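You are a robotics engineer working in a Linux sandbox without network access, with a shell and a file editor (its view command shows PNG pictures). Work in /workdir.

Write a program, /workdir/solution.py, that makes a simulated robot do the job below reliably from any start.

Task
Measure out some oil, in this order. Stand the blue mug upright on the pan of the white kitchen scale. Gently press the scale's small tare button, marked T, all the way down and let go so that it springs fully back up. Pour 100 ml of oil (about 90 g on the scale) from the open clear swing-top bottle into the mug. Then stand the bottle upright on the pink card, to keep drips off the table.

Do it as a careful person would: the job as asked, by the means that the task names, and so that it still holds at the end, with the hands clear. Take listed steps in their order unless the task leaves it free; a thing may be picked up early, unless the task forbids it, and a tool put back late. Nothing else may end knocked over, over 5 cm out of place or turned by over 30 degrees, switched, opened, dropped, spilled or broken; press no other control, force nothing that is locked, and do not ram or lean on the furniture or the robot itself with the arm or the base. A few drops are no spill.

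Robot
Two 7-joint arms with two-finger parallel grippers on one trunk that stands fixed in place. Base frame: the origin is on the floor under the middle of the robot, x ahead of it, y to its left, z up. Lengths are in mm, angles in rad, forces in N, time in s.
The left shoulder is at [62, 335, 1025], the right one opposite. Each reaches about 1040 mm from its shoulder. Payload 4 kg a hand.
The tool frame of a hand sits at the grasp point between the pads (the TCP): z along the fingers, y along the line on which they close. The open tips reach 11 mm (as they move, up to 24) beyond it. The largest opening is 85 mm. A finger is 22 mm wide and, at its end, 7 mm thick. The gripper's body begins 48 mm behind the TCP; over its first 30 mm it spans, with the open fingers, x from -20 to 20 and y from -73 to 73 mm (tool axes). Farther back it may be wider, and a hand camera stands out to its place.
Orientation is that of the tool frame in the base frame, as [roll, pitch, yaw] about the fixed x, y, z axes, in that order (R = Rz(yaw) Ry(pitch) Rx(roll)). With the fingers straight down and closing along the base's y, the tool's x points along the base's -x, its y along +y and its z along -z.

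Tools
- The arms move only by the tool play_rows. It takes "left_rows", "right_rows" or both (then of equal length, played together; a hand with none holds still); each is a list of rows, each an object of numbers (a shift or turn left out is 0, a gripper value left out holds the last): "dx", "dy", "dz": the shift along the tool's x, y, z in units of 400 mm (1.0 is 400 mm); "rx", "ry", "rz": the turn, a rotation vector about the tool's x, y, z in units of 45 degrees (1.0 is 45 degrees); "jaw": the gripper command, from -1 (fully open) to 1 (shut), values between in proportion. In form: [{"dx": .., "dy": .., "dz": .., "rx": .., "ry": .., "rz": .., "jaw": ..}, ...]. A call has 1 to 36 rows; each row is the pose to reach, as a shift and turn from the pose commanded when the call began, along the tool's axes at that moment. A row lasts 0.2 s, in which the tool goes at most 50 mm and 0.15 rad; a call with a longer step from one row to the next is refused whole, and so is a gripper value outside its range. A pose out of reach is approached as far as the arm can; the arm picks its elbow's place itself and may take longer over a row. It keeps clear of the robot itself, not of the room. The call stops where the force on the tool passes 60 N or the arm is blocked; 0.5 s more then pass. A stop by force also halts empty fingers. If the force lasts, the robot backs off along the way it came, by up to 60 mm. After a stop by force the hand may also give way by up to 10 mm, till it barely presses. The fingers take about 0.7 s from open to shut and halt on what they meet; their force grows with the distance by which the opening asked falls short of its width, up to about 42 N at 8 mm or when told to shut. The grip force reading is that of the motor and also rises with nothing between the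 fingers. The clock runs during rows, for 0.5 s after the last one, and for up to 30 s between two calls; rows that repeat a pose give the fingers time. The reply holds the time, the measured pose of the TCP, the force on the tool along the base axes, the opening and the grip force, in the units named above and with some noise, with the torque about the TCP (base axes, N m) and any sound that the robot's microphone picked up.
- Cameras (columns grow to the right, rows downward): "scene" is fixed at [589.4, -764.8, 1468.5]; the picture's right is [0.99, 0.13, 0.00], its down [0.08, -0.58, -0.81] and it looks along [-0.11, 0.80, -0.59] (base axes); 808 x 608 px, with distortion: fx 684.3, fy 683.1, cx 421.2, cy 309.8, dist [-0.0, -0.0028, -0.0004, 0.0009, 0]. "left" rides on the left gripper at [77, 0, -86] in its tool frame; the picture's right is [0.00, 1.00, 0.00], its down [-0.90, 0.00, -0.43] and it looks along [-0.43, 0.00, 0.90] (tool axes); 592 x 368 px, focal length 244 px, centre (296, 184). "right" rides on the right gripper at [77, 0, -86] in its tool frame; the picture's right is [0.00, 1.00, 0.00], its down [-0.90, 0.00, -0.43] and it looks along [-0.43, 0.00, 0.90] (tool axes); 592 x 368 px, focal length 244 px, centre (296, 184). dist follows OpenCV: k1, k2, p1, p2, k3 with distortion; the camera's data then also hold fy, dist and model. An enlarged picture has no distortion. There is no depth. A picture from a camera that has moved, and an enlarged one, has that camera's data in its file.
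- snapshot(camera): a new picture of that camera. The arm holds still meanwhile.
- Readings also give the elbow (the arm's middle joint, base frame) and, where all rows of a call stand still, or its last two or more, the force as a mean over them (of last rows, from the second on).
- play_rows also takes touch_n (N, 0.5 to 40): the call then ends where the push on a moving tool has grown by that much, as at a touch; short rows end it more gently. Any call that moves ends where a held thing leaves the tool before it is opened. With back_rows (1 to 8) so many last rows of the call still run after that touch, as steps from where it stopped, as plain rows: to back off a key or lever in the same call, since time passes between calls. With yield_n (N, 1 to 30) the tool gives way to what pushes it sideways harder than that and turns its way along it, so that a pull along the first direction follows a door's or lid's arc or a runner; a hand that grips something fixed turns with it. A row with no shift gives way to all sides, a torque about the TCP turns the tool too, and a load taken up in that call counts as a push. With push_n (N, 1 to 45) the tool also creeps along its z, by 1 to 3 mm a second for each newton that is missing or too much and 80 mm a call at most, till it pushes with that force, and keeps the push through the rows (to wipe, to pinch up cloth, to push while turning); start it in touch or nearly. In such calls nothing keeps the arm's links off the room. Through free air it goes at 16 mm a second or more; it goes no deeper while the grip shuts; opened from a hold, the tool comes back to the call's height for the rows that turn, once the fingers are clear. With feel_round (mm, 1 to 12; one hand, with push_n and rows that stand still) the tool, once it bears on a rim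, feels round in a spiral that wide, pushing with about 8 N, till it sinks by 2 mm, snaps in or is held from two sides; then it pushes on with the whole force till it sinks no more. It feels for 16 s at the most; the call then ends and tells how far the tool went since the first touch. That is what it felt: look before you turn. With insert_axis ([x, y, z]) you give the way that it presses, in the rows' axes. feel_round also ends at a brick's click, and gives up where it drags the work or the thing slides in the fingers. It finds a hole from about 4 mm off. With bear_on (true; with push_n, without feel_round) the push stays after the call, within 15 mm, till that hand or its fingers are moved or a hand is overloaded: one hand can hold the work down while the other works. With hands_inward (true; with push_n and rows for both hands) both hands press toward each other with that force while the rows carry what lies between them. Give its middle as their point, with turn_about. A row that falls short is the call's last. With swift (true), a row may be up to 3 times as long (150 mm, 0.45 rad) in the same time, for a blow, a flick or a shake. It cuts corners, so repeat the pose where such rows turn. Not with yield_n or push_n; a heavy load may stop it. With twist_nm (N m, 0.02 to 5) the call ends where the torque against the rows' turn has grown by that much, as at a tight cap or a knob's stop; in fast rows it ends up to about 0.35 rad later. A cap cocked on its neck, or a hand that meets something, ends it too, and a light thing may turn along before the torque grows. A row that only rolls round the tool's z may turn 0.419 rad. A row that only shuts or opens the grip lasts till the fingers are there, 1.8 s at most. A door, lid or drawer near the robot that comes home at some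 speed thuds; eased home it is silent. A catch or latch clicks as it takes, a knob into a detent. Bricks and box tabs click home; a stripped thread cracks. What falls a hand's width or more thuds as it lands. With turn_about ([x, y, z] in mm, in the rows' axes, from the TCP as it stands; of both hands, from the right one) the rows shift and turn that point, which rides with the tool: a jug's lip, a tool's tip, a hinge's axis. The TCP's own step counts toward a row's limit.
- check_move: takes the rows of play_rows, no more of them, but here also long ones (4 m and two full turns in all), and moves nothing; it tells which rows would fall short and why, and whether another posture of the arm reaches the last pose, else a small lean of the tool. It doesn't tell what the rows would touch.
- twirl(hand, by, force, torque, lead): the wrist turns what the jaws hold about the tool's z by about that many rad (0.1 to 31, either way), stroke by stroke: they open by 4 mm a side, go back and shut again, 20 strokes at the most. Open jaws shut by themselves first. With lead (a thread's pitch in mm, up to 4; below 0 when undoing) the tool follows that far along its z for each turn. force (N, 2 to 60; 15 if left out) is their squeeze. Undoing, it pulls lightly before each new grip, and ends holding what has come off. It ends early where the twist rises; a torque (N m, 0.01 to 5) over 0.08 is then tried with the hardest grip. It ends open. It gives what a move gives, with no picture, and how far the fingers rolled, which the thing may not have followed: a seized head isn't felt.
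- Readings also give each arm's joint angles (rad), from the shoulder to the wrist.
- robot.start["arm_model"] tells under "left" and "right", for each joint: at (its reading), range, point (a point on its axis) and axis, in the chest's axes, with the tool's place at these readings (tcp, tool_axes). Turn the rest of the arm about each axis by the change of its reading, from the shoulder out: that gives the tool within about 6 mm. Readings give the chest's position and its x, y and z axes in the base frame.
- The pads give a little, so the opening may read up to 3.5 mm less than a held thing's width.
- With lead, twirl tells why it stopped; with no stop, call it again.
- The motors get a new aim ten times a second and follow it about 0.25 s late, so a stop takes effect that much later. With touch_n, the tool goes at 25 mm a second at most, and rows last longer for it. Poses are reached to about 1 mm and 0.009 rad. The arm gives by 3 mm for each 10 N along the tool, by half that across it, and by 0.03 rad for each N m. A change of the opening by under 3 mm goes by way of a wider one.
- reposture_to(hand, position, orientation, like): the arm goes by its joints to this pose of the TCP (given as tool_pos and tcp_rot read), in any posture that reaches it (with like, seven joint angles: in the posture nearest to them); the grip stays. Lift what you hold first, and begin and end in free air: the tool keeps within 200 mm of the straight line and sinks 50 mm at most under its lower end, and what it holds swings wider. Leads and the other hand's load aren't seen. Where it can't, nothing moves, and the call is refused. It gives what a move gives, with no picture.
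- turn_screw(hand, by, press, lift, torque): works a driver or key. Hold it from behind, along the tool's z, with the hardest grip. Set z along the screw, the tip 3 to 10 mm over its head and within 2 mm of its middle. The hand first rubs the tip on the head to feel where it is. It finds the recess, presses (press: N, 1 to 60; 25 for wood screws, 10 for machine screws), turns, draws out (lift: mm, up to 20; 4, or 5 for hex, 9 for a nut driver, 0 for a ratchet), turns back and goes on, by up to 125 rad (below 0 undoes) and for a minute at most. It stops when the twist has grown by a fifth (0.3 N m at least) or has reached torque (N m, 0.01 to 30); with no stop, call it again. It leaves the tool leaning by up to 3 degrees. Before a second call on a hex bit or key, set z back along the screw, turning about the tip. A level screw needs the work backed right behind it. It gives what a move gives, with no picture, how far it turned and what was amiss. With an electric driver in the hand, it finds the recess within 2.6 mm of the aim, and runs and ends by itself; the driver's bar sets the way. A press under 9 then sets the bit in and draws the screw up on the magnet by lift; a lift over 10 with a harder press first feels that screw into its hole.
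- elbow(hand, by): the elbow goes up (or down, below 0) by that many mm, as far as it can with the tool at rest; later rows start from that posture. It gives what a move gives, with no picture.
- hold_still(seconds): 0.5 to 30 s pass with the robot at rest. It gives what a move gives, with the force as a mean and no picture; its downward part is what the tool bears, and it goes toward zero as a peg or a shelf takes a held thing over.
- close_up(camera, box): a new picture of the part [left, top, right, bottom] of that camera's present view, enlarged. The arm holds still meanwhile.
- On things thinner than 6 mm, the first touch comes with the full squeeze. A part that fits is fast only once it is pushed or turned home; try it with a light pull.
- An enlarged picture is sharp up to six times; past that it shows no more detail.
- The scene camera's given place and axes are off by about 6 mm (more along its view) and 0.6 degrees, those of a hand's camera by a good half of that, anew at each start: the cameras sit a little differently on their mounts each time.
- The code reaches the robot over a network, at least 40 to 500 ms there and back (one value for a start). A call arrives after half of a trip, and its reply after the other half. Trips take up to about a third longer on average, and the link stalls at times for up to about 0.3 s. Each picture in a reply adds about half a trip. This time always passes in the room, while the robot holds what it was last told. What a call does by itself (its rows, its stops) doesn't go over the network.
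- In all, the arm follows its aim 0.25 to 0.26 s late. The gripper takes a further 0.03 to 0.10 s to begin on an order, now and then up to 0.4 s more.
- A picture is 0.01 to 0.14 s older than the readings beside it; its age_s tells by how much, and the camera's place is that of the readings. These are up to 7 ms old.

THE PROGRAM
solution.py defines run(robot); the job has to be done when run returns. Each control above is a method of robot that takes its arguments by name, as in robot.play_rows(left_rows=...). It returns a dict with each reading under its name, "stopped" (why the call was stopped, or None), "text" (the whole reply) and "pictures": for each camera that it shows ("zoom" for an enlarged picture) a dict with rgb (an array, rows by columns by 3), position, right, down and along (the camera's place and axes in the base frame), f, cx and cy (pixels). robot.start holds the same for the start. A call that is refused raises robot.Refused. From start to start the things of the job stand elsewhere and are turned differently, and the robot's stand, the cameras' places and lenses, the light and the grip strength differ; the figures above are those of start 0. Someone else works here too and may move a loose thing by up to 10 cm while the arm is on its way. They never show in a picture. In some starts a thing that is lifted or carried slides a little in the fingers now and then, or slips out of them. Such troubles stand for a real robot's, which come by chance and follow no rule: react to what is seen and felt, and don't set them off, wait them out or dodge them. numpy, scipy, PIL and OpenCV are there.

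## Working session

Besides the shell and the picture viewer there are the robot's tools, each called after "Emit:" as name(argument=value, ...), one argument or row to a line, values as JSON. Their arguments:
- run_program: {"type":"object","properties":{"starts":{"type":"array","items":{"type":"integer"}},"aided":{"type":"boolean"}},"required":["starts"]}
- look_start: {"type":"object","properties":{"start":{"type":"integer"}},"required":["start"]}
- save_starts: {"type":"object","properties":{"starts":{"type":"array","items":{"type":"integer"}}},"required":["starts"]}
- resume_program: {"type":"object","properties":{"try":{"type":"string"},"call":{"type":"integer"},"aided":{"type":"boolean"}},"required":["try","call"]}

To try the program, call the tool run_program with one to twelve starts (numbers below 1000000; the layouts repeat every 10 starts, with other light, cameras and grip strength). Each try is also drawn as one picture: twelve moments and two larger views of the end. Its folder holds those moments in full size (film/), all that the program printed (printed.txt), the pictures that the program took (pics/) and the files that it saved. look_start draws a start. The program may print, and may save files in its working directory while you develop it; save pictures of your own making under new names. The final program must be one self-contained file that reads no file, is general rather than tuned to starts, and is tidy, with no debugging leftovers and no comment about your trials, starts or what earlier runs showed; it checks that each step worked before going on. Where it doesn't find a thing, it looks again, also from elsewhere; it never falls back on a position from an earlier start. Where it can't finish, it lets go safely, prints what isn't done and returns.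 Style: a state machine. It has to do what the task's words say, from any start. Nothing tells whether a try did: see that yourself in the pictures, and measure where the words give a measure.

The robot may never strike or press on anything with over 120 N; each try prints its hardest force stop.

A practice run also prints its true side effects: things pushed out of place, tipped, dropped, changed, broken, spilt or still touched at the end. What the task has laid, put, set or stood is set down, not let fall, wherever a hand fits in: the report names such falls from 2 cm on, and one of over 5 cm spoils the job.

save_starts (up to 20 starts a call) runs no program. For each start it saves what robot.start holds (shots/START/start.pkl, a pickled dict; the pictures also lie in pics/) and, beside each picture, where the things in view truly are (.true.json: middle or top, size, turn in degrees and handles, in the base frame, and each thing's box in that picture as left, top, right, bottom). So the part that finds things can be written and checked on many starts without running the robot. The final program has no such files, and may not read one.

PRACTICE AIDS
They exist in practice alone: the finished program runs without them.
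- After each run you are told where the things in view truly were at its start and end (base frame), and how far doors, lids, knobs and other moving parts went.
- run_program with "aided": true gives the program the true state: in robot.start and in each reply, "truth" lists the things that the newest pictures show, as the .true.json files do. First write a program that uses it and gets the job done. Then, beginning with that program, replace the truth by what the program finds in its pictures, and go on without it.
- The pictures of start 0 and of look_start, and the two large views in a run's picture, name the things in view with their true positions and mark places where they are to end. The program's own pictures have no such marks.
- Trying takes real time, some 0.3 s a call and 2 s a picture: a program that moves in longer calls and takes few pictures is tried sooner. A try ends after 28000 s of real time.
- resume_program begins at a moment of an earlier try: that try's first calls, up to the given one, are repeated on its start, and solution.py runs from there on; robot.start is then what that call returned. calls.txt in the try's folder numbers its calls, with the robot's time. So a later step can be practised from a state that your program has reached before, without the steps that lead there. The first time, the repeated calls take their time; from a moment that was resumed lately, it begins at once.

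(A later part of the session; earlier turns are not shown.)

View /workdir/tmp/a.png

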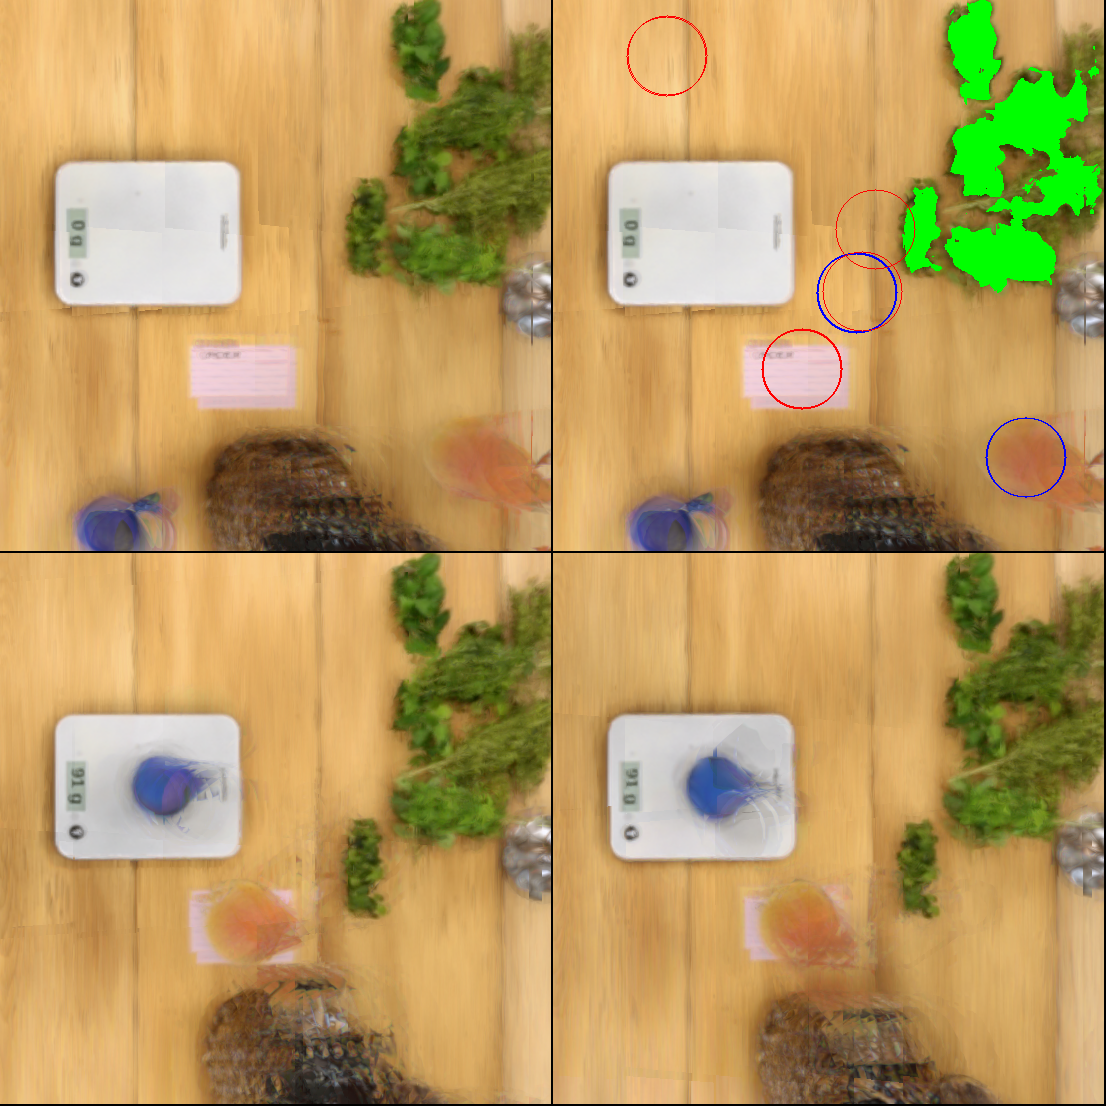

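```bash
cd /workdir && wc -l src/* && cat src/a_head.py src/b_geom.py src/c_arm.py
```

```text
   53 src/a_head.py
   80 src/b_geom.py
  167 src/c_arm.py
  288 src/d_see.py
   80 src/e_disp.py
  109 src/f_clear.py
  475 src/g_job.py
 1252 total
"""Measure out 100 ml of oil: mug on the scale, tare, pour, bottle on the card.

The right hand stands the mug on the pan and the left hand presses the tare
button. The left hand takes the bottle by its neck; if it stands too far off, the
right hand first brings it nearer. The bottle is too heavy to tilt by its neck
alone, so the right hand props its body while the left hand's camera reads the
display.

Lengths are in mm, forces in N and angles in degrees; joint angles are in rad.
"""
import itertools
import warnings
from collections import Counter
from functools import cache, cached_property, partial
from typing import NamedTuple

import cv2
import numpy as np
from scipy import ndimage, optimize, sparse
from scipy.sparse.csgraph import dijkstra
from scipy.spatial import cKDTree
from scipy.spatial.transform import Rotation

warnings.filterwarnings("ignore", message="Gimbal lock")

UP = np.array([0.0, 0.0, 1.0])
SIDES = ("left", "right")

# The things, as seen from their own foot.
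TABLE = 800.0                       # height of the table top
SCALE_SIZE = (220.0, 170.0)         # from the display's edge to the back, and across
PAN_TOP = TABLE + 18
BUTTON_TOP = PAN_TOP + 3
BUTTON_AT = (-86.0, -55.0)          # from the scale's middle, toward its back and its left
DISPLAY_AT = (-86.0, 0.0)
PAN_AT = (18.0, 0.0)
CARD_SIZE = (127.0, 76.0)
MUG_RADIUS, MUG_HEIGHT = 39.0, 95.0
HANDLE_REACH, HANDLE_TOP = 77.0, 82.0
BOTTLE_RADIUS, BOTTLE_HEIGHT = 48.5, 260.0
OIL_RADIUS, OIL_LEVEL, OIL_GRAMS_PER_MM = 45.0, 123.0, 5.8


class Trouble(Exception):
    """A step did not go as it should."""


def need(found, name):
    if found is None:
        raise Trouble(f"{name} was not seen")
    return found


# ---------------------------------------------------------------- geometry

def unit(vector):
    vector = np.asarray(vector, float)
    return vector / np.linalg.norm(vector)


def sin(degrees):
    return np.sin(np.radians(degrees))


def cos(degrees):
    return np.cos(np.radians(degrees))


def level(heading):
    """The level unit vector with this heading."""
    return np.stack([cos(heading), sin(heading), 0.0 * np.asarray(heading)], axis=-1)


def heading_of(vector):
    return float(np.degrees(np.arctan2(vector[1], vector[0])))


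def wrapped(degrees):
    return (degrees + 180.0) % 360.0 - 180.0


def at_height(point, z):
    return np.array([point[0], point[1], z], float)


def apart(a, b):
    """The distance of two points, seen from above."""
    return float(np.hypot(a[0] - b[0], a[1] - b[1]))


def axes(z, x):
    """Tool axes with the fingers along z and the camera on the side of x."""
    z = unit(z)
    x = unit(x - z * (x @ z))
    return np.column_stack([x, np.cross(z, x), z])


def leaning(heading, lean, camera=1):
    """Fingers down and leaning toward the heading; the camera ahead (1) or behind (-1)."""
    return axes(level(heading) * sin(lean) - UP * cos(lean), camera * level(heading))


def lying(heading):
    """Fingers level along the heading, the camera on top."""
    return axes(level(heading), UP)


class Pose(NamedTuple):
    p: np.ndarray
    R: np.ndarray

    def shifted(self, shift):
        return Pose(self.p + shift, self.R)

    def raised(self, mm):
        return self.shifted(UP * mm)

    def backed(self, mm):
        return self.shifted(-self.R[:, 2] * mm)

    def turn_to(self, other):
        return Rotation.from_matrix(self.R.T @ other.R).as_rotvec()

    def line_to(self, other, step=30.0, turn=6.0):
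        """Evenly spaced poses up to the other one, this one left out."""
        whole = self.turn_to(other)
        count = int(np.ceil(max(1, np.linalg.norm(other.p - self.p) / step,
                                np.degrees(np.linalg.norm(whole)) / turn)))
        return [Pose(self.p + (other.p - self.p) * share,
                     self.R @ Rotation.from_rotvec(whole * share).as_matrix())
                for share in np.arange(1, count + 1) / count]


# ---------------------------------------------------------------- the robot

class Arm:
    """The kinematics of one arm."""

    def __init__(self, start, side):
        model = start["arm_model"][side]
        chest = np.array(start["chest axes"]).T
        origin = np.array(start["chest position"])
        self.zero = np.array(model["at"])
        self.low, self.high = np.array(model["range"]).T
        self.points = np.array(model["point"]) @ chest.T + origin
        self.axes = np.array([unit(chest @ axis) for axis in model["axis"]])
        self.tool = Pose(chest @ model["tcp"] + origin,
                         Rotation.from_matrix(chest @ np.array(model["tool_axes"]).T).as_matrix())

    def reach(self, point):
        """How far out from the shoulder a point is."""
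        return apart(point, self.points[1])

    def forward(self, joints):
        """The tool's pose and the Jacobian, with 300 mm counted as one radian."""
        turns = Rotation.from_rotvec(self.axes * (joints - self.zero)[:, None]).as_matrix()
        R, shift = np.eye(3), np.zeros(3)
        points, directions = np.zeros((7, 3)), np.zeros((7, 3))
        for i, turn in enumerate(turns):
            points[i], directions[i] = R @ self.points[i] + shift, R @ self.axes[i]
            R = R @ turn
            shift = points[i] - R @ self.points[i]
        pose = Pose(R @ self.tool.p + shift, R @ self.tool.R)
        return pose, np.vstack([np.cross(directions, pose.p - points).T / 300, directions.T])

    def solve(self, pose, like):
        """Joint angles near the given ones that reach the pose, or None."""
        joints = np.array(like, float)
        for _ in range(30):
            now, jacobian = self.forward(joints)
            error = np.r_[(pose.p - now.p) / 300, now.R @ now.turn_to(pose)]
            if np.linalg.norm(error) < 2e-3:
                return joints
            step = jacobian.T @ np.linalg.solve(jacobian @ jacobian.T + 1e-3 * np.eye(6), error)
            joints = np.clip(joints + step * min(1, 0.5 / np.abs(step).max()), self.low, self.high)
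        return None

    def room(self, poses, like):
        """How far, in rad, the joints stay from their limits and a straight elbow; -1 out of reach."""
        least = np.inf
        for pose in poses:
            like = self.solve(pose, like)
            if like is None:
                return -1.0
            least = min(least, (like - self.low).min(), (self.high - like).min(), abs(like[3]) - 0.3)
        return least


class Rig:
    """The robot, with the newest readings and the poses its hands were last told."""

    MOST_ROWS = 36

    def __init__(self, robot):
        self.robot = robot
        self.readings = robot.start
        self.arms = {side: Arm(robot.start, side) for side in SIDES}
        self.told = {side: self.pose(side) for side in SIDES}
        self.holds = {}             # the opening of each hand that holds something
        self.cameras = {}           # the calibration of each hand's camera

    def call(self, name, **arguments):
        try:
            reply = getattr(self.robot, name)(**arguments)
        except self.robot.Refused as refusal:
            raise Trouble(f"{name} was refused: {refusal}") from refusal
        if "left_tool_pos" in reply:
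            self.readings = reply
        return reply

    def read(self, side, name):
        return np.array(self.readings[f"{side}_{name}"], float)

    def pose(self, side):
        return Pose(self.read(side, "tool_pos"),
                    Rotation.from_euler("xyz", self.read(side, "tcp_rot")).as_matrix())

    def load(self, side):
        """The downward force on a resting hand, as a mean."""
        self.call("hold_still", seconds=0.8)
        self.check_holds()
        return -self.read(side, "mean force")[2]

    def room(self, side, poses):
        return self.arms[side].room(poses, self.read(side, "joint angles"))

    def rows(self, side, poses, jaw):
        origin = self.told[side]
        grip = {} if jaw is None else {"jaw": jaw}
        return [dict(zip(("dx", "dy", "dz", "rx", "ry", "rz"),
                         np.r_[origin.R.T @ (pose.p - origin.p) / 400,
                               origin.turn_to(pose) / (np.pi / 4)].tolist()), **grip)
                for pose in poses]

    def play(self, paths, jaw=None, give=10.0, **options):
        """Play a path for one hand or both; True if a touch that was asked for ended it.

        A hand may end up to `give` off its aim, and farther where a load makes the arms sag.
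        """
        give = max(give, 35.0) if self.holds else give
        for first in range(0, max(map(len, paths.values())), self.MOST_ROWS):
            parts = {side: path[first:first + self.MOST_ROWS] for side, path in paths.items()}
            rows = {f"{side}_rows": self.rows(side, part, jaw) for side, part in parts.items()}
            stopped = self.call("play_rows", **rows, **options)["stopped"]
            short = []
            for side, part in parts.items():
                self.told[side], now = part[-1], self.pose(side)
                if (stopped or np.linalg.norm(now.p - part[-1].p) > give
                        or np.linalg.norm(now.turn_to(part[-1])) > give / 140):
                    self.told[side] = now
                    short.append(side)
            self.check_holds()
            if stopped and "as much as was asked" in stopped:
                return True
            if stopped:
                raise Trouble(stopped)
            if short:
                raise Trouble(f"the {short[0]} hand fell short of its aim")
        return False

    def check_holds(self):
        for side, width in list(self.holds.items()):
            if self.read(side, "width") < 0.6 * width:
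                del self.holds[side]
                raise Trouble(f"what the {side} hand held has slipped out of it")

    def move(self, side, pose, step=30.0, settle=1, **options):
        path = self.told[side].line_to(pose, step)
        return self.play({side: path + [pose] * settle}, **options)

    def move_both(self, poses, **options):
        paths = {side: self.told[side].line_to(pose) for side, pose in poses.items()}
        length = max(map(len, paths.values())) + 2
        self.play({side: path + path[-1:] * (length - len(path)) for side, path in paths.items()}, **options)

    def grip(self, side, jaw):
        self.play({side: [self.told[side]]}, jaw=jaw, give=35)

    def reposture(self, side, pose, like):
        joints = self.arms[side].solve(pose, like)
        reply = self.call("reposture_to", hand=side, position=pose.p.tolist(),
                          orientation=Rotation.from_matrix(pose.R).as_euler("xyz").tolist(),
                          like=[float(angle) for angle in (like if joints is None else joints)])
        self.told[side] = pose
        if reply["stopped"] or np.linalg.norm(self.pose(side).p - pose.p) > 10:
            self.told[side] = self.pose(side)
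            raise Trouble(f"the {side} arm did not get to its new posture")

    def look(self, side):
        """A picture from a hand's camera, corrected as far as the camera has been calibrated."""
        view = View(self.call("snapshot", camera=side)["pictures"][side], self.pose(side))
        return self.cameras[side].apply(view) if side in self.cameras else view

    def zoom(self, side, point, reach):
        """An enlarged picture of what lies within reach of a point."""
        camera = self.cameras[side]
        box = camera.box(self.pose(side), point, reach)
        return camera.apply(View(self.call("close_up", camera=side, box=box)["pictures"]["zoom"]))
```

```bash
cd /workdir && cat src/d_see.py
```

```text
# ---------------------------------------------------------------- pictures

WOOD_TINT = np.exp([0.215, 0.0, -0.465])    # the table's colour where white is neutral
CAMERA_AT = np.array([77.0, 0.0, -86.0])    # in the tool's axes
FINGERTIP = np.array([11.0, 0.0, 11.0])     # between the open tips, on the camera's side
# Pairs of points just inside and outside an open fingertip's outline.
FINGER_EDGES = np.array([[(8.5, y, 9), (10.5, y, 11)] for y in np.linspace(44.5, 47.5, 8)]
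                        + [[(x, 43.5, 11), (x, 41.5, 11)] for x in np.linspace(-8, 8, 8)])


def ramp(values, zero, one):
    return np.clip((values - zero) / (one - zero), 0, 1)


def mean_of_seen(values, share=0.6):
    """The mean along the last axis; NaN where too few of the values were in view."""
    seen = np.isfinite(values)
    mean = np.nansum(values, -1) / np.maximum(seen.sum(-1), 1)
    return np.where(seen.mean(-1) >= share, mean, np.nan)


def flat_grid(centre, half, step, heading=0.0):
    """Level points round a centre; columns run along the heading, rows to its left."""
    along, across = (np.arange(-size, size + 1e-6, step) for size in half)
    return centre + along[None, :, None] * level(heading) + across[:, None, None] * level(heading + 90)


class View:
    """A picture with its camera, and the part of it that the open fingers leave clear."""

    def __init__(self, picture, tool=None):
        self.rgb = np.asarray(picture["rgb"], np.float32)
        self.position = np.asarray(picture["position"], float)
        self.R = np.column_stack([picture[key] for key in ("right", "down", "along")])
        self.K = np.array([[picture["f"], 0, picture["cx"]],
                           [0, picture.get("fy", picture["f"]), picture["cy"]],
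                           [0, 0, 1]], float)
        if picture.get("dist") is not None:
            self.rgb = cv2.undistort(self.rgb, self.K, np.asarray(picture["dist"], float))
        self.clear = np.ones(self.rgb.shape[:2], bool)
        self.tool = tool
        if tool is not None:
            column, row = self.pixels(tool.p + tool.R @ FINGERTIP).astype(int)
            self.clear[row - 6:] = False
            self.clear[:row + 110, column - 76:column + 76] = True

    def pixels(self, points):
        """Columns and rows at which these points appear."""
        seen = (np.asarray(points, float) - self.position) @ self.R @ self.K.T
        return seen[..., :2] / np.maximum(seen[..., 2:], 1e-6)

    def pixel_size(self, point):
        return np.linalg.norm(point - self.position) / self.K[0, 0]

    def sample(self, image, points):
        """An image of this view at a grid of points; NaN where they are out of view."""
        clear = self.clear if image.ndim == 2 else self.clear[..., None]
        grid = np.clip(self.pixels(points) - 0.5, -9, 9999).astype(np.float32)
        return cv2.remap(np.where(clear, image, np.nan).astype(np.float32), grid, None,
                         cv2.INTER_LINEAR, borderValue=(np.nan,) * 4)

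    def round_about(self, feet, turns, radius, height):
        """Points on circles round upright axes; the turns count from the side facing the camera."""
        toward = self.position - feet
        facing = np.degrees(np.arctan2(toward[:, 1], toward[:, 0]))
        turns, radius, height = (part.ravel() for part in np.meshgrid(turns, radius, height))
        return feet[:, None] + level(facing[:, None] + turns) * radius[:, None] + UP * height[:, None]

    @cached_property
    def tints(self):
        """Red and blue against green, as logarithms, and the brightness."""
        red, green, blue = np.moveaxis(np.log(cv2.GaussianBlur(self.rgb, (0, 0), 0.6) + 4), -1, 0)
        return red - green, blue - green, self.rgb.max(-1)

    @cached_property
    def shade(self):
        return -np.log(cv2.GaussianBlur(self.rgb[..., 1], (0, 0), 0.6) + 10)

    @cached_property
    def cool(self):
        """0 for wood, a half for white, 1 for the mug's blue."""
        red, blue, _ = self.tints
        return ramp(blue - red, -0.7, 0.7)

    @cached_property
    def blue(self):
        red, blue, light = self.tints
        return ramp(blue - red, 0.2, 0.7) * ramp(light, 25, 50)

    @cached_property
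    def white(self):
        red, blue, light = self.tints
        return ramp(np.hypot(red, blue / 2), 0.13, 0.07) * ramp(light, 60, 100)

    @cached_property
    def pink(self):
        red, blue, light = self.tints
        return ramp(np.hypot(red - 0.14, (blue - 0.06) / 2.5), 0.11, 0.06) * ramp(light, 70, 110)

    @cached_property
    def green(self):
        red, blue, _ = self.tints
        return ramp(red, 0.05, -0.1) * ramp(blue, -0.15, -0.35)

    @cached_property
    def amber(self):
        red, blue, light = self.tints
        return ramp(red + 0.3 * blue, 0.14, 0.3) * ramp(red, 1.0, 0.8) * ramp(light, 70, 110)


class Calibration:
    """A hand camera's colour cast, from the table, and its error of place, from the open fingertips."""

    def __init__(self, views):
        wood = np.median([np.median(view.rgb[view.clear], 0) for view in views], 0)
        self.gain = (WOOD_TINT * wood[1] / wood).astype(np.float32)
        self.sample = view = views[0]
        behind = np.max([other.rgb[..., 0] - other.rgb[..., 2] for other in views], 0)
        behind = ndimage.gaussian_filter(np.clip(behind / (wood[0] - wood[2]), 0, 1), 1.0)
        edges = np.concatenate([FINGER_EDGES, FINGER_EDGES * (1, -1, 1)])
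        edges = view.tool.p + edges @ view.tool.R.T
        self.shift = np.zeros(3)
        for step in (2.0, 0.6, 0.2):
            shifts = self.shift + step * np.array(list(itertools.product(range(-6, 7), repeat=3)))
            pixels = view.pixels(edges - (shifts @ view.R.T)[:, None, None]) - 0.5
            values = ndimage.map_coordinates(behind, (pixels[..., 1], pixels[..., 0]), order=1)
            self.shift = shifts[(values[..., 1] - values[..., 0]).sum(1).argmax()]

    def apply(self, view):
        view.rgb = view.rgb * self.gain
        view.position = view.position + view.R @ self.shift
        return view

    def box(self, tool, point, reach):
        """The part of the picture round a point, with the hand at the given pose."""
        view = self.sample
        point = view.tool.p + view.tool.R @ tool.R.T @ (point - tool.p)
        size, half = np.array(view.clear.shape[::-1]), reach / view.pixel_size(point)
        middle = np.clip(view.pixels(point), half, size - half)
        return np.r_[middle - half, middle + half].astype(int).tolist()


# ---------------------------------------------------------------- finding things

class Scale(NamedTuple):
    middle: np.ndarray
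    heading: float                  # from the display toward the back

    def point(self, offset, z=PAN_TOP):
        return at_height(self.middle + offset[0] * level(self.heading)
                         + offset[1] * level(self.heading + 90), z)

    def with_button_at(self, button):
        return Scale(self.middle + button - self.point(BUTTON_AT, BUTTON_TOP), self.heading)


class Mug(NamedTuple):
    foot: np.ndarray
    handle: float                   # heading of the handle


def overhead(views, layer, grid):
    """The median of what the views show at the points of a level grid; 0 where none does."""
    stack = np.array([view.sample(layer(view), grid) for view in views])
    count = np.isfinite(stack).sum(0)
    median = np.take_along_axis(np.sort(stack, 0), (count // 2)[None], 0)[0]
    return np.nan_to_num(median)


def find_rectangle(views, layer, size, around, reach):
    """Middle and lengthwise heading of a level patch of this colour and size, or None."""
    step = 2.0
    grid = flat_grid(around, reach, step)
    mask = ndimage.binary_closing(overhead(views, layer, grid) > 0.5, iterations=2)
    mask = ndimage.binary_opening(ndimage.binary_fill_holes(mask), iterations=4)
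    best, least = None, 0.3
    for contour in cv2.findContours(mask.astype(np.uint8), cv2.RETR_EXTERNAL, cv2.CHAIN_APPROX_NONE)[0]:
        middle, sides, heading = cv2.minAreaRect(contour)
        if sides[0] < sides[1]:
            sides, heading = sides[::-1], heading + 90
        misfit = np.abs((np.array(sides) + 1) * step / size - 1).sum()
        if misfit < least and cv2.contourArea(contour) > 0.7 * sides[0] * sides[1]:
            best, least = (grid[0, 0] + np.array([*middle, 0]) * step, heading), misfit
    return best


def dark_spot(view, around, reach):
    """The place near a point that looks most like the black tare button, and its contrast."""
    step = 0.5
    grid = flat_grid(at_height(around, BUTTON_TOP), (reach + 14, reach + 14), step)
    light = view.sample(view.tints[2], grid)
    if np.isnan(light).mean() > 0.5:
        return around, 0.0
    light = np.log(np.nan_to_num(light, nan=np.nanmedian(light)) + 20)
    radius = np.hypot(*np.mgrid[-26:27, -26:27]) * step
    disc, ring = (radius > 5) & (radius < 8.5), (radius > 10.5) & (radius < 13)
    contrast = cv2.filter2D(light, -1, ring / ring.sum() - disc / disc.sum())[28:-28, 28:-28]
    best = np.unravel_index(contrast.argmax(), contrast.shape)
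    return grid[28:-28, 28:-28][best], contrast[best]


def find_button(view, scale, reach):
    button, contrast = dark_spot(view, scale.point(BUTTON_AT), reach)
    return button if contrast > 0.25 else None


def find_scale(views, around, reach):
    """The white scale, turned so that its button is where a dark spot shows; or None."""
    found = find_rectangle(views, lambda view: view.white, SCALE_SIZE, at_height(around, PAN_TOP), reach)
    if found is None:
        return None
    scales = [Scale(found[0], wrapped(found[1] + turn)) for turn in (0, 180)]
    contrasts = [sum(dark_spot(view, scale.point(BUTTON_AT), 10)[1] for view in views) for scale in scales]
    return scales[np.argmax(contrasts)] if max(contrasts) > 0.25 else None


def find_card(views, around, reach):
    found = find_rectangle(views, lambda view: view.pink, CARD_SIZE, at_height(around, TABLE), reach)
    return None if found is None else found[0]


def search(likeness, hint, height, views, around, reach):
    """The foot at which an upright thing's likeness in the views is best, and that likeness.

    The search goes from coarse to fine, and only where a hint shows at the given height.
    """
    step, score = np.clip(max(reach) / 60, 2, 7), 0.0
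    grid = flat_grid(around, reach, step)
    feet = grid[ndimage.uniform_filter(overhead(views, hint, grid + UP * height), int(40 / step)) > 0.35]
    for _ in range(3 if len(feet) else 0):
        scores = np.array([likeness(view, feet, max(step / 2, view.pixel_size(around))) for view in views])
        total = np.nansum(scores, 0) / np.maximum(np.isfinite(scores).sum(0), min(len(views), 3))
        around, score = feet[total.argmax()], total.max()
        feet, step = flat_grid(around, (2 * step, 2 * step), step / 3).reshape(-1, 3), step / 3
    return around, score


def mug_likeness(view, feet, blur):
    """A white inside within a rim that stands out in colour, with a blue handle or wall beside it."""
    def ring(layer, radius, height=MUG_HEIGHT - 0.5):
        return view.sample(layer, view.round_about(feet, np.arange(0, 360, 12), radius, height))
    inner, rim, outer = (ring(view.cool, radius) for radius in (36.5 - blur, 38, 39.5 + blur))
    edge = mean_of_seen(ramp(np.abs(rim - inner) + np.abs(rim - outer), 0.03, 0.22))
    white = mean_of_seen(ramp(np.abs(inner - 0.5), 0.25, 0.1))
    return edge * white * ramp(mean_of_seen(ring(view.blue, 54, HANDLE_TOP), 0.4), 0, 0.02)


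def find_mug(views, around, reach):
    """The mug, standing at the height of the point round which to look, or None."""
    foot, score = search(mug_likeness, lambda view: view.cool > 0.2, MUG_HEIGHT, views, around, reach)
    if score < 0.4:
        return None
    headings = np.arange(0, 360, 3.0)
    handle = foot + level(headings)[:, None] * np.arange(50, 69, 3.0)[:, None] + UP * HANDLE_TOP
    blue = mean_of_seen(overhead(views, lambda view: view.blue * behind_mug(view, foot), handle))
    return Mug(foot, wrapped(headings[ndimage.gaussian_filter1d(blue, 2, mode="wrap").argmax()]))


def behind_mug(view, foot):
    """An image that is 0 where the mug's body is, else 1."""
    body = view.round_about(foot[None], np.arange(0, 360, 10), MUG_RADIUS + 3, (0, MUG_HEIGHT))[0]
    hull = cv2.convexHull(view.pixels(body).clip(-999, 1999).astype(np.int32))
    return cv2.fillConvexPoly(np.ones(view.clear.shape, np.float32), hull, 0)


def bottle_likeness(view, feet, blur, oil):
    """An evenly amber disc of oil, darker than the oil before it, with no amber behind it."""
    turns = np.arange(-180, 180, 10)

    def ring(layer, radius):
        return view.sample(layer, view.round_about(feet, turns, radius, oil))
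    inner, outer = (ring(view.shade, OIL_RADIUS + side * (1 + blur)) for side in (-1, 1))
    step = np.where(np.abs(turns) > 90, np.abs(inner - outer), inner - outer)
    edge = np.nan_to_num(np.clip(step / 0.12, -1.5, 1)).mean(1)
    amber = ramp(mean_of_seen(ring(view.amber, (18, 34))), 0.3, 0.7)
    even = ramp(mean_of_seen(ramp(np.abs(np.diff(ring(view.tints[0], 30))), 0.07, 0.025)), 0.35, 0.65)
    behind = mean_of_seen(ring(view.amber, OIL_RADIUS + 3 + blur)[:, np.abs(turns) > 130], 0.3)
    return (0.3 + 0.7 * edge) * amber * even * ramp(behind, 0.8, 0.15)


def find_bottle(views, around, reach, grams_out):
    """The foot of the standing bottle, or None."""
    oil = OIL_LEVEL - grams_out / OIL_GRAMS_PER_MM
    foot, score = search(partial(bottle_likeness, oil=oil), lambda view: view.amber, oil,
                         views, at_height(around, TABLE), reach)
    return foot if score > (0.55 if len(views) == 1 else 0.35) else None
```

```bash
cd /workdir && cat src/e_disp.py src/f_clear.py
```

```text
# ---------------------------------------------------------------- reading the scale

# The display's type, a character to the millimetre.
TYPE = {"012345": """
...+####+... ....+##+.... ...+####+... ...+####+... ......++#+.. .+########+.
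..+######+.. ..+#####.... ..########.. .+########.. .....+####.. .+########+.
.+##+.+###.. .+######.... .###+.+###+. .###...###+. .....#####.. .###........
.+##...+##+. .##+.###.... .###...+###. +##+...+###. ....+#+###.. .###........
.+#+....##+. .+...###.... .......+###. ........##+. ...+##.###.. .###........
.+#+....###. .....###.... .......+##+. .......+##+. ...##..+##.. .###+##++...
.##+....###. .....###.... ......+###.. ....+####+.. ..+#+..+#+.. .#########..
.##+....###. .....##+.... .....+###+.. ....+###+... .+##...###.. .###+++###+.
.##+....###. .....##+.... ....+###+... .....++###+. .##+...###.. ........###.
.##+....###. .....##+.... ...+###..... ........###. +##....###+. ........###.
.##+....##+. .....##+.... ..+##+...... ..+.....###. ############ ........###.
.+##...+##+. .....###.... .+##+....... +##+....###. +########### +##+....###.
.+##+.+###.. ....+###+++. .###+++++++. .###+.+####. .......###.. .###+.+###+.
..#######+.. .##########. +##########. .+########.. .......###.. .+########..
...+####+... .##########. +##########. ..++####+... .......###.. ..++####+...
""", "6789g": """
...+####+... +##########. ...+####+... ..+#####+... ..#####++##+
..+#######.. +##########. .+########.. .+#######+.. .+###++####+
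..###..###+. .+......###. .###...+##+. .+##..+###.. .###....###+
.+##....++.. .......+##+. .###....###. .##+...+##+. +###....+##+
.+#+........ .......##+.. .###....###. .+#+....##+. +##+....+##+
.##+.+++.... ......+##... .+##+..+##+. .##+....###. +##+....+##+
.##+#####+.. .....+##+... ..+######+.. .###...+###. +##+....+##+
+####++###+. .....###.... ..+######+.. .+##+++####. .###....###+
.###...+###. ....+##+.... .+##+..+##+. ..+####+###. .###+..+###+
.##+....###. ....###..... .##+....###. ...+++..###. .+#########+
.##+....###. ...+###..... +##+....###. ........##+. ..+###+.+##+
.###....###. ...+##+..... +##+....###. .+++...+##+. ........+##+
.+##+..###+. ...###+..... .###...+###. .###+.+###.. .+++....###.
..+#######.. ...###...... .+########+. .+#######... .+###++###+.
...+####+... ...###...... ..+#####+... ..++###+.... ..+######+..
"""}


@cache
def glyph(name):
    """The ink of one character at 0.5 mm, with a blank edge above and below."""
    names = next(names for names in TYPE if name in names)
    lines = [line.split()[names.index(name)] for line in TYPE[names].strip().splitlines()]
    ink = np.pad(np.float32([[".+#".index(mark) for mark in line] for line in lines]), ((1, 1), (0, 0)))
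    return cv2.GaussianBlur(cv2.resize(ink, None, fx=2, fy=2), (0, 0), 0.8)


def read_digits(view, scale, count):
    """The number shown, if it has this many digits, else None. The text is centred."""
    step, play = (0.46 if count == 3 else 0.5), 18
    grid = flat_grid(scale.point(DISPLAY_AT), (90 * step, 44 * step), step, scale.heading - 90)[::-1]
    light = cv2.GaussianBlur(np.nan_to_num(view.sample(view.rgb[..., 1], grid), nan=255), (0, 0), 0.8)
    ink = cv2.morphologyEx(light, cv2.MORPH_BLACKHAT, np.ones((13, 13)))

    def fit(name, column, row):
        part = ink[row - play:row + play + 34, column - play:column + play + 24]
        return cv2.dilate(cv2.matchTemplate(part, glyph(name), cv2.TM_CCOEFF_NORMED), np.ones((3, 3)))

    def digit_fits(place):
        return np.array([fit(name, 72 - 12 * count + 24 * place, 23) for name in "0123456789"])

    digits = np.array([digit_fits(place) for place in range(count)])
    fits = np.array([*digits.max(1), fit("g", 85 + 12 * count, 31)])
    row, column = np.unravel_index(fits.sum(0).argmax(), fits.shape[1:])
    ranked = np.sort(digits[:, :, row, column], 1)
    if fits[:, row, column].min() < 0.7 or (ranked[:, -1] - ranked[:, -2]).min() < 0.02:
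        return None
    if count == 1:                  # a faint digit, or glare that hides one, may come before it
        glare = np.mean(light[row + 7:row + 37, column + 18:column + 42] > 245)
        if glare > 0.3 or digit_fits(-1)[:, row, column].max() > 0.55:
            return None
    return int("".join(map(str, digits[:, :, row, column].argmax(1))))


def read_display(view, scale):
    """The grams on the display, or None where they can't be read."""
    readings = (read_digits(view, scale, count) for count in (3, 2, 1))
    return next((grams for grams in readings if grams is not None), None)


# ---------------------------------------------------------------- keeping clear

# The open hand and its wrist as balls: x, y, z in the tool's axes, and the radius.
HAND = np.array([(x, side * y, z, radius) for side in (-1, 1) for x, y, z, radius in [
    (0, 46, 0, 12), (0, 50, -30, 15), (0, 54, -62, 23), (82, 25, -100, 22)]] + [
    (0, 0, -85, 40), (-32, 0, -103, 25), (0, 0, -135, 42), (0, 0, -190, 48), (0, 0, -250, 50), (0, 0, -310, 55)])


def behind(view, grid, step, things):
    """The part of a grid on the table that upright things, each (foot, radius, height), hide."""
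    mask = np.zeros(grid.shape[:2], np.uint8)
    for foot, radius, height in things:
        for point in np.linspace(foot, foot + UP * height, 16):
            spread = (view.position[2] - TABLE) / (view.position[2] - point[2])
            middle = (view.position + (point - view.position) * spread - grid[0, 0]) / step
            cv2.circle(mask, middle[:2].astype(int).tolist(), int(radius * spread / step), 1, -1)
    return mask > 0


def raised_points(near, far, left_out):
    """Points above the table, from two pictures taken at one height, one behind the other."""
    step = 2.0
    grid = flat_grid(at_height(near.position, TABLE) + (350, 0, 0), (560, 560), step)
    images = [view.sample(view.rgb, grid) for view in (near, far)]
    seen = [np.isfinite(image[..., 0]) for image in images]
    both = seen[0] & seen[1]
    images[1] *= np.median(images[0][both] / (images[1][both] + 1), 0)
    matcher = cv2.StereoSGBM_create(minDisparity=-8, numDisparities=112, blockSize=3, P1=300, P2=1500,
                                    disp12MaxDiff=1, uniquenessRatio=10, speckleWindowSize=30, speckleRange=1)
    shift = matcher.compute(*[np.nan_to_num(image).clip(0, 255).astype(np.uint8) for image in images]) / 16
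    partner = np.clip(np.arange(shift.shape[1]) - shift.round().astype(int), 0, shift.shape[1] - 1)
    inner = [ndimage.binary_erosion(mask, iterations=4) & ~behind(view, grid, step, left_out)
             for view, mask in zip((near, far), seen)]
    plain = np.nan_to_num(near.sample(np.maximum(near.pink, near.white), grid)) > 0.5
    good = (shift > 0) & inner[0] & np.take_along_axis(inner[1], partner, 1)
    good &= ~ndimage.binary_opening(plain, iterations=6)        # nothing to match on a plain patch
    share = shift[good] * step / (shift[good] * step + np.linalg.norm(near.position - far.position))
    return grid[good] + (near.position - grid[good]) * share[:, None]


class Clutter:
    """What else stands on the table, as columns of points."""

    CELL, CORNER, SHAPE, LOWEST = 5.0, np.array([200.0, -800.0]), (220, 320), TABLE + 45

    def __init__(self, sweeps, mug, bottle):
        left_out = [(mug.foot, HANDLE_REACH + 10, MUG_HEIGHT), (bottle, BOTTLE_RADIUS + 12, BOTTLE_HEIGHT - 45),
                    (bottle, 38, BOTTLE_HEIGHT + 5)]
        maps = []
        for far, near in itertools.chain(*map(itertools.pairwise, sweeps)):
            points = raised_points(near, far, left_out)
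            cells = ((points[:, :2] - self.CORNER) // self.CELL).astype(int)
            inside = ((cells >= 0) & (cells < self.SHAPE)).all(1)
            maps.append(np.zeros(self.SHAPE))
            np.maximum.at(maps[-1], tuple(cells[inside].T), points[inside, 2])
        heights = np.sort(maps, 0)[-2]                          # two pairs have to agree
        patches, _ = ndimage.label(ndimage.binary_dilation(heights > self.LOWEST))
        cells = np.argwhere((heights > self.LOWEST) & (np.bincount(patches.ravel())[patches] > 12))
        self.tops = np.column_stack([self.CORNER + (cells + 0.5) * self.CELL, heights[tuple(cells.T)]])
        columns = (self.tops[:, None] - UP * np.arange(0, 400, 12)[:, None]).reshape(-1, 3)
        self.solid = cKDTree(columns[columns[:, 2] > TABLE])

    def path_room(self, poses):
        return self.hand_room(*map(np.array, zip(*poses))).min()

    def hand_room(self, positions, turns):
        """For each position and orientation of a hand, how far it is from the clutter."""
        balls = positions[:, None] + HAND[:, :3] @ np.swapaxes(turns, 1, 2)
        return (self.solid.query(balls, distance_upper_bound=150)[0] - HAND[:, 3]).min(1).clip(max=60)

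    def body_room(self, feet, radius, fence):
        """How far an upright body at each foot is from the clutter and a fence of further points."""
        return cKDTree(np.vstack([self.tops, *fence])[:, :2]).query(feet[..., :2])[0] - radius

    def widest_way(self, begin, goal, radius, fence=()):
        """Poses that carry an upright body at one height from pose to pose, well clear of things."""
        step = 8.0
        half = np.abs(goal.p - begin.p)[:2] / 2 + (300, 100)
        points = flat_grid(at_height((begin.p + goal.p) / 2, begin.p[2]), half, step).reshape(-1, 3)

        def distances(where):
            return [np.linalg.norm((where - end.p)[:, :2], axis=1) for end in (begin, goal)]

        def turns(where):
            gone, left = distances(where)
            return begin.R @ Rotation.from_rotvec(np.outer(gone / (gone + left + 1e-6), begin.turn_to(goal))).as_matrix()

        room = np.minimum(self.body_room(points, radius, fence), self.hand_room(points, turns(points)) + 10)
        cost = 1 + np.exp((24 - room) / 7)
        pairs = cKDTree(points).query_pairs(2.3 * step, output_type="ndarray").T
        lengths = np.linalg.norm(points[pairs[0]] - points[pairs[1]], axis=1)
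        graph = sparse.csr_matrix((lengths * cost[pairs].mean(0), pairs), (len(points),) * 2)
        first, node = np.argmin(distances(points), axis=1)
        before = dijkstra(graph, directed=False, indices=first, return_predecessors=True)[1]
        way = [at_height(goal.p, begin.p[2])] * 3
        while node != first:
            way.append(points[node])
            node = before[node]
        way = ndimage.uniform_filter1d([begin.p] * 2 + way[::-1], 3, axis=0, mode="nearest")
        poses = [begin, *map(Pose, way, turns(way)), goal]
        return [pose for a, b in itertools.pairwise(poses) for pose in a.line_to(b)]


def scale_fence(scale):
    """The scale, and a line from it to the table's edge, since there is no way past on that side."""
    return [flat_grid(scale.middle, np.array(SCALE_SIZE) / 2, 10.0, scale.heading).reshape(-1, 3),
            scale.middle - np.arange(0, 600, 10)[:, None] * level(scale.heading)]
```

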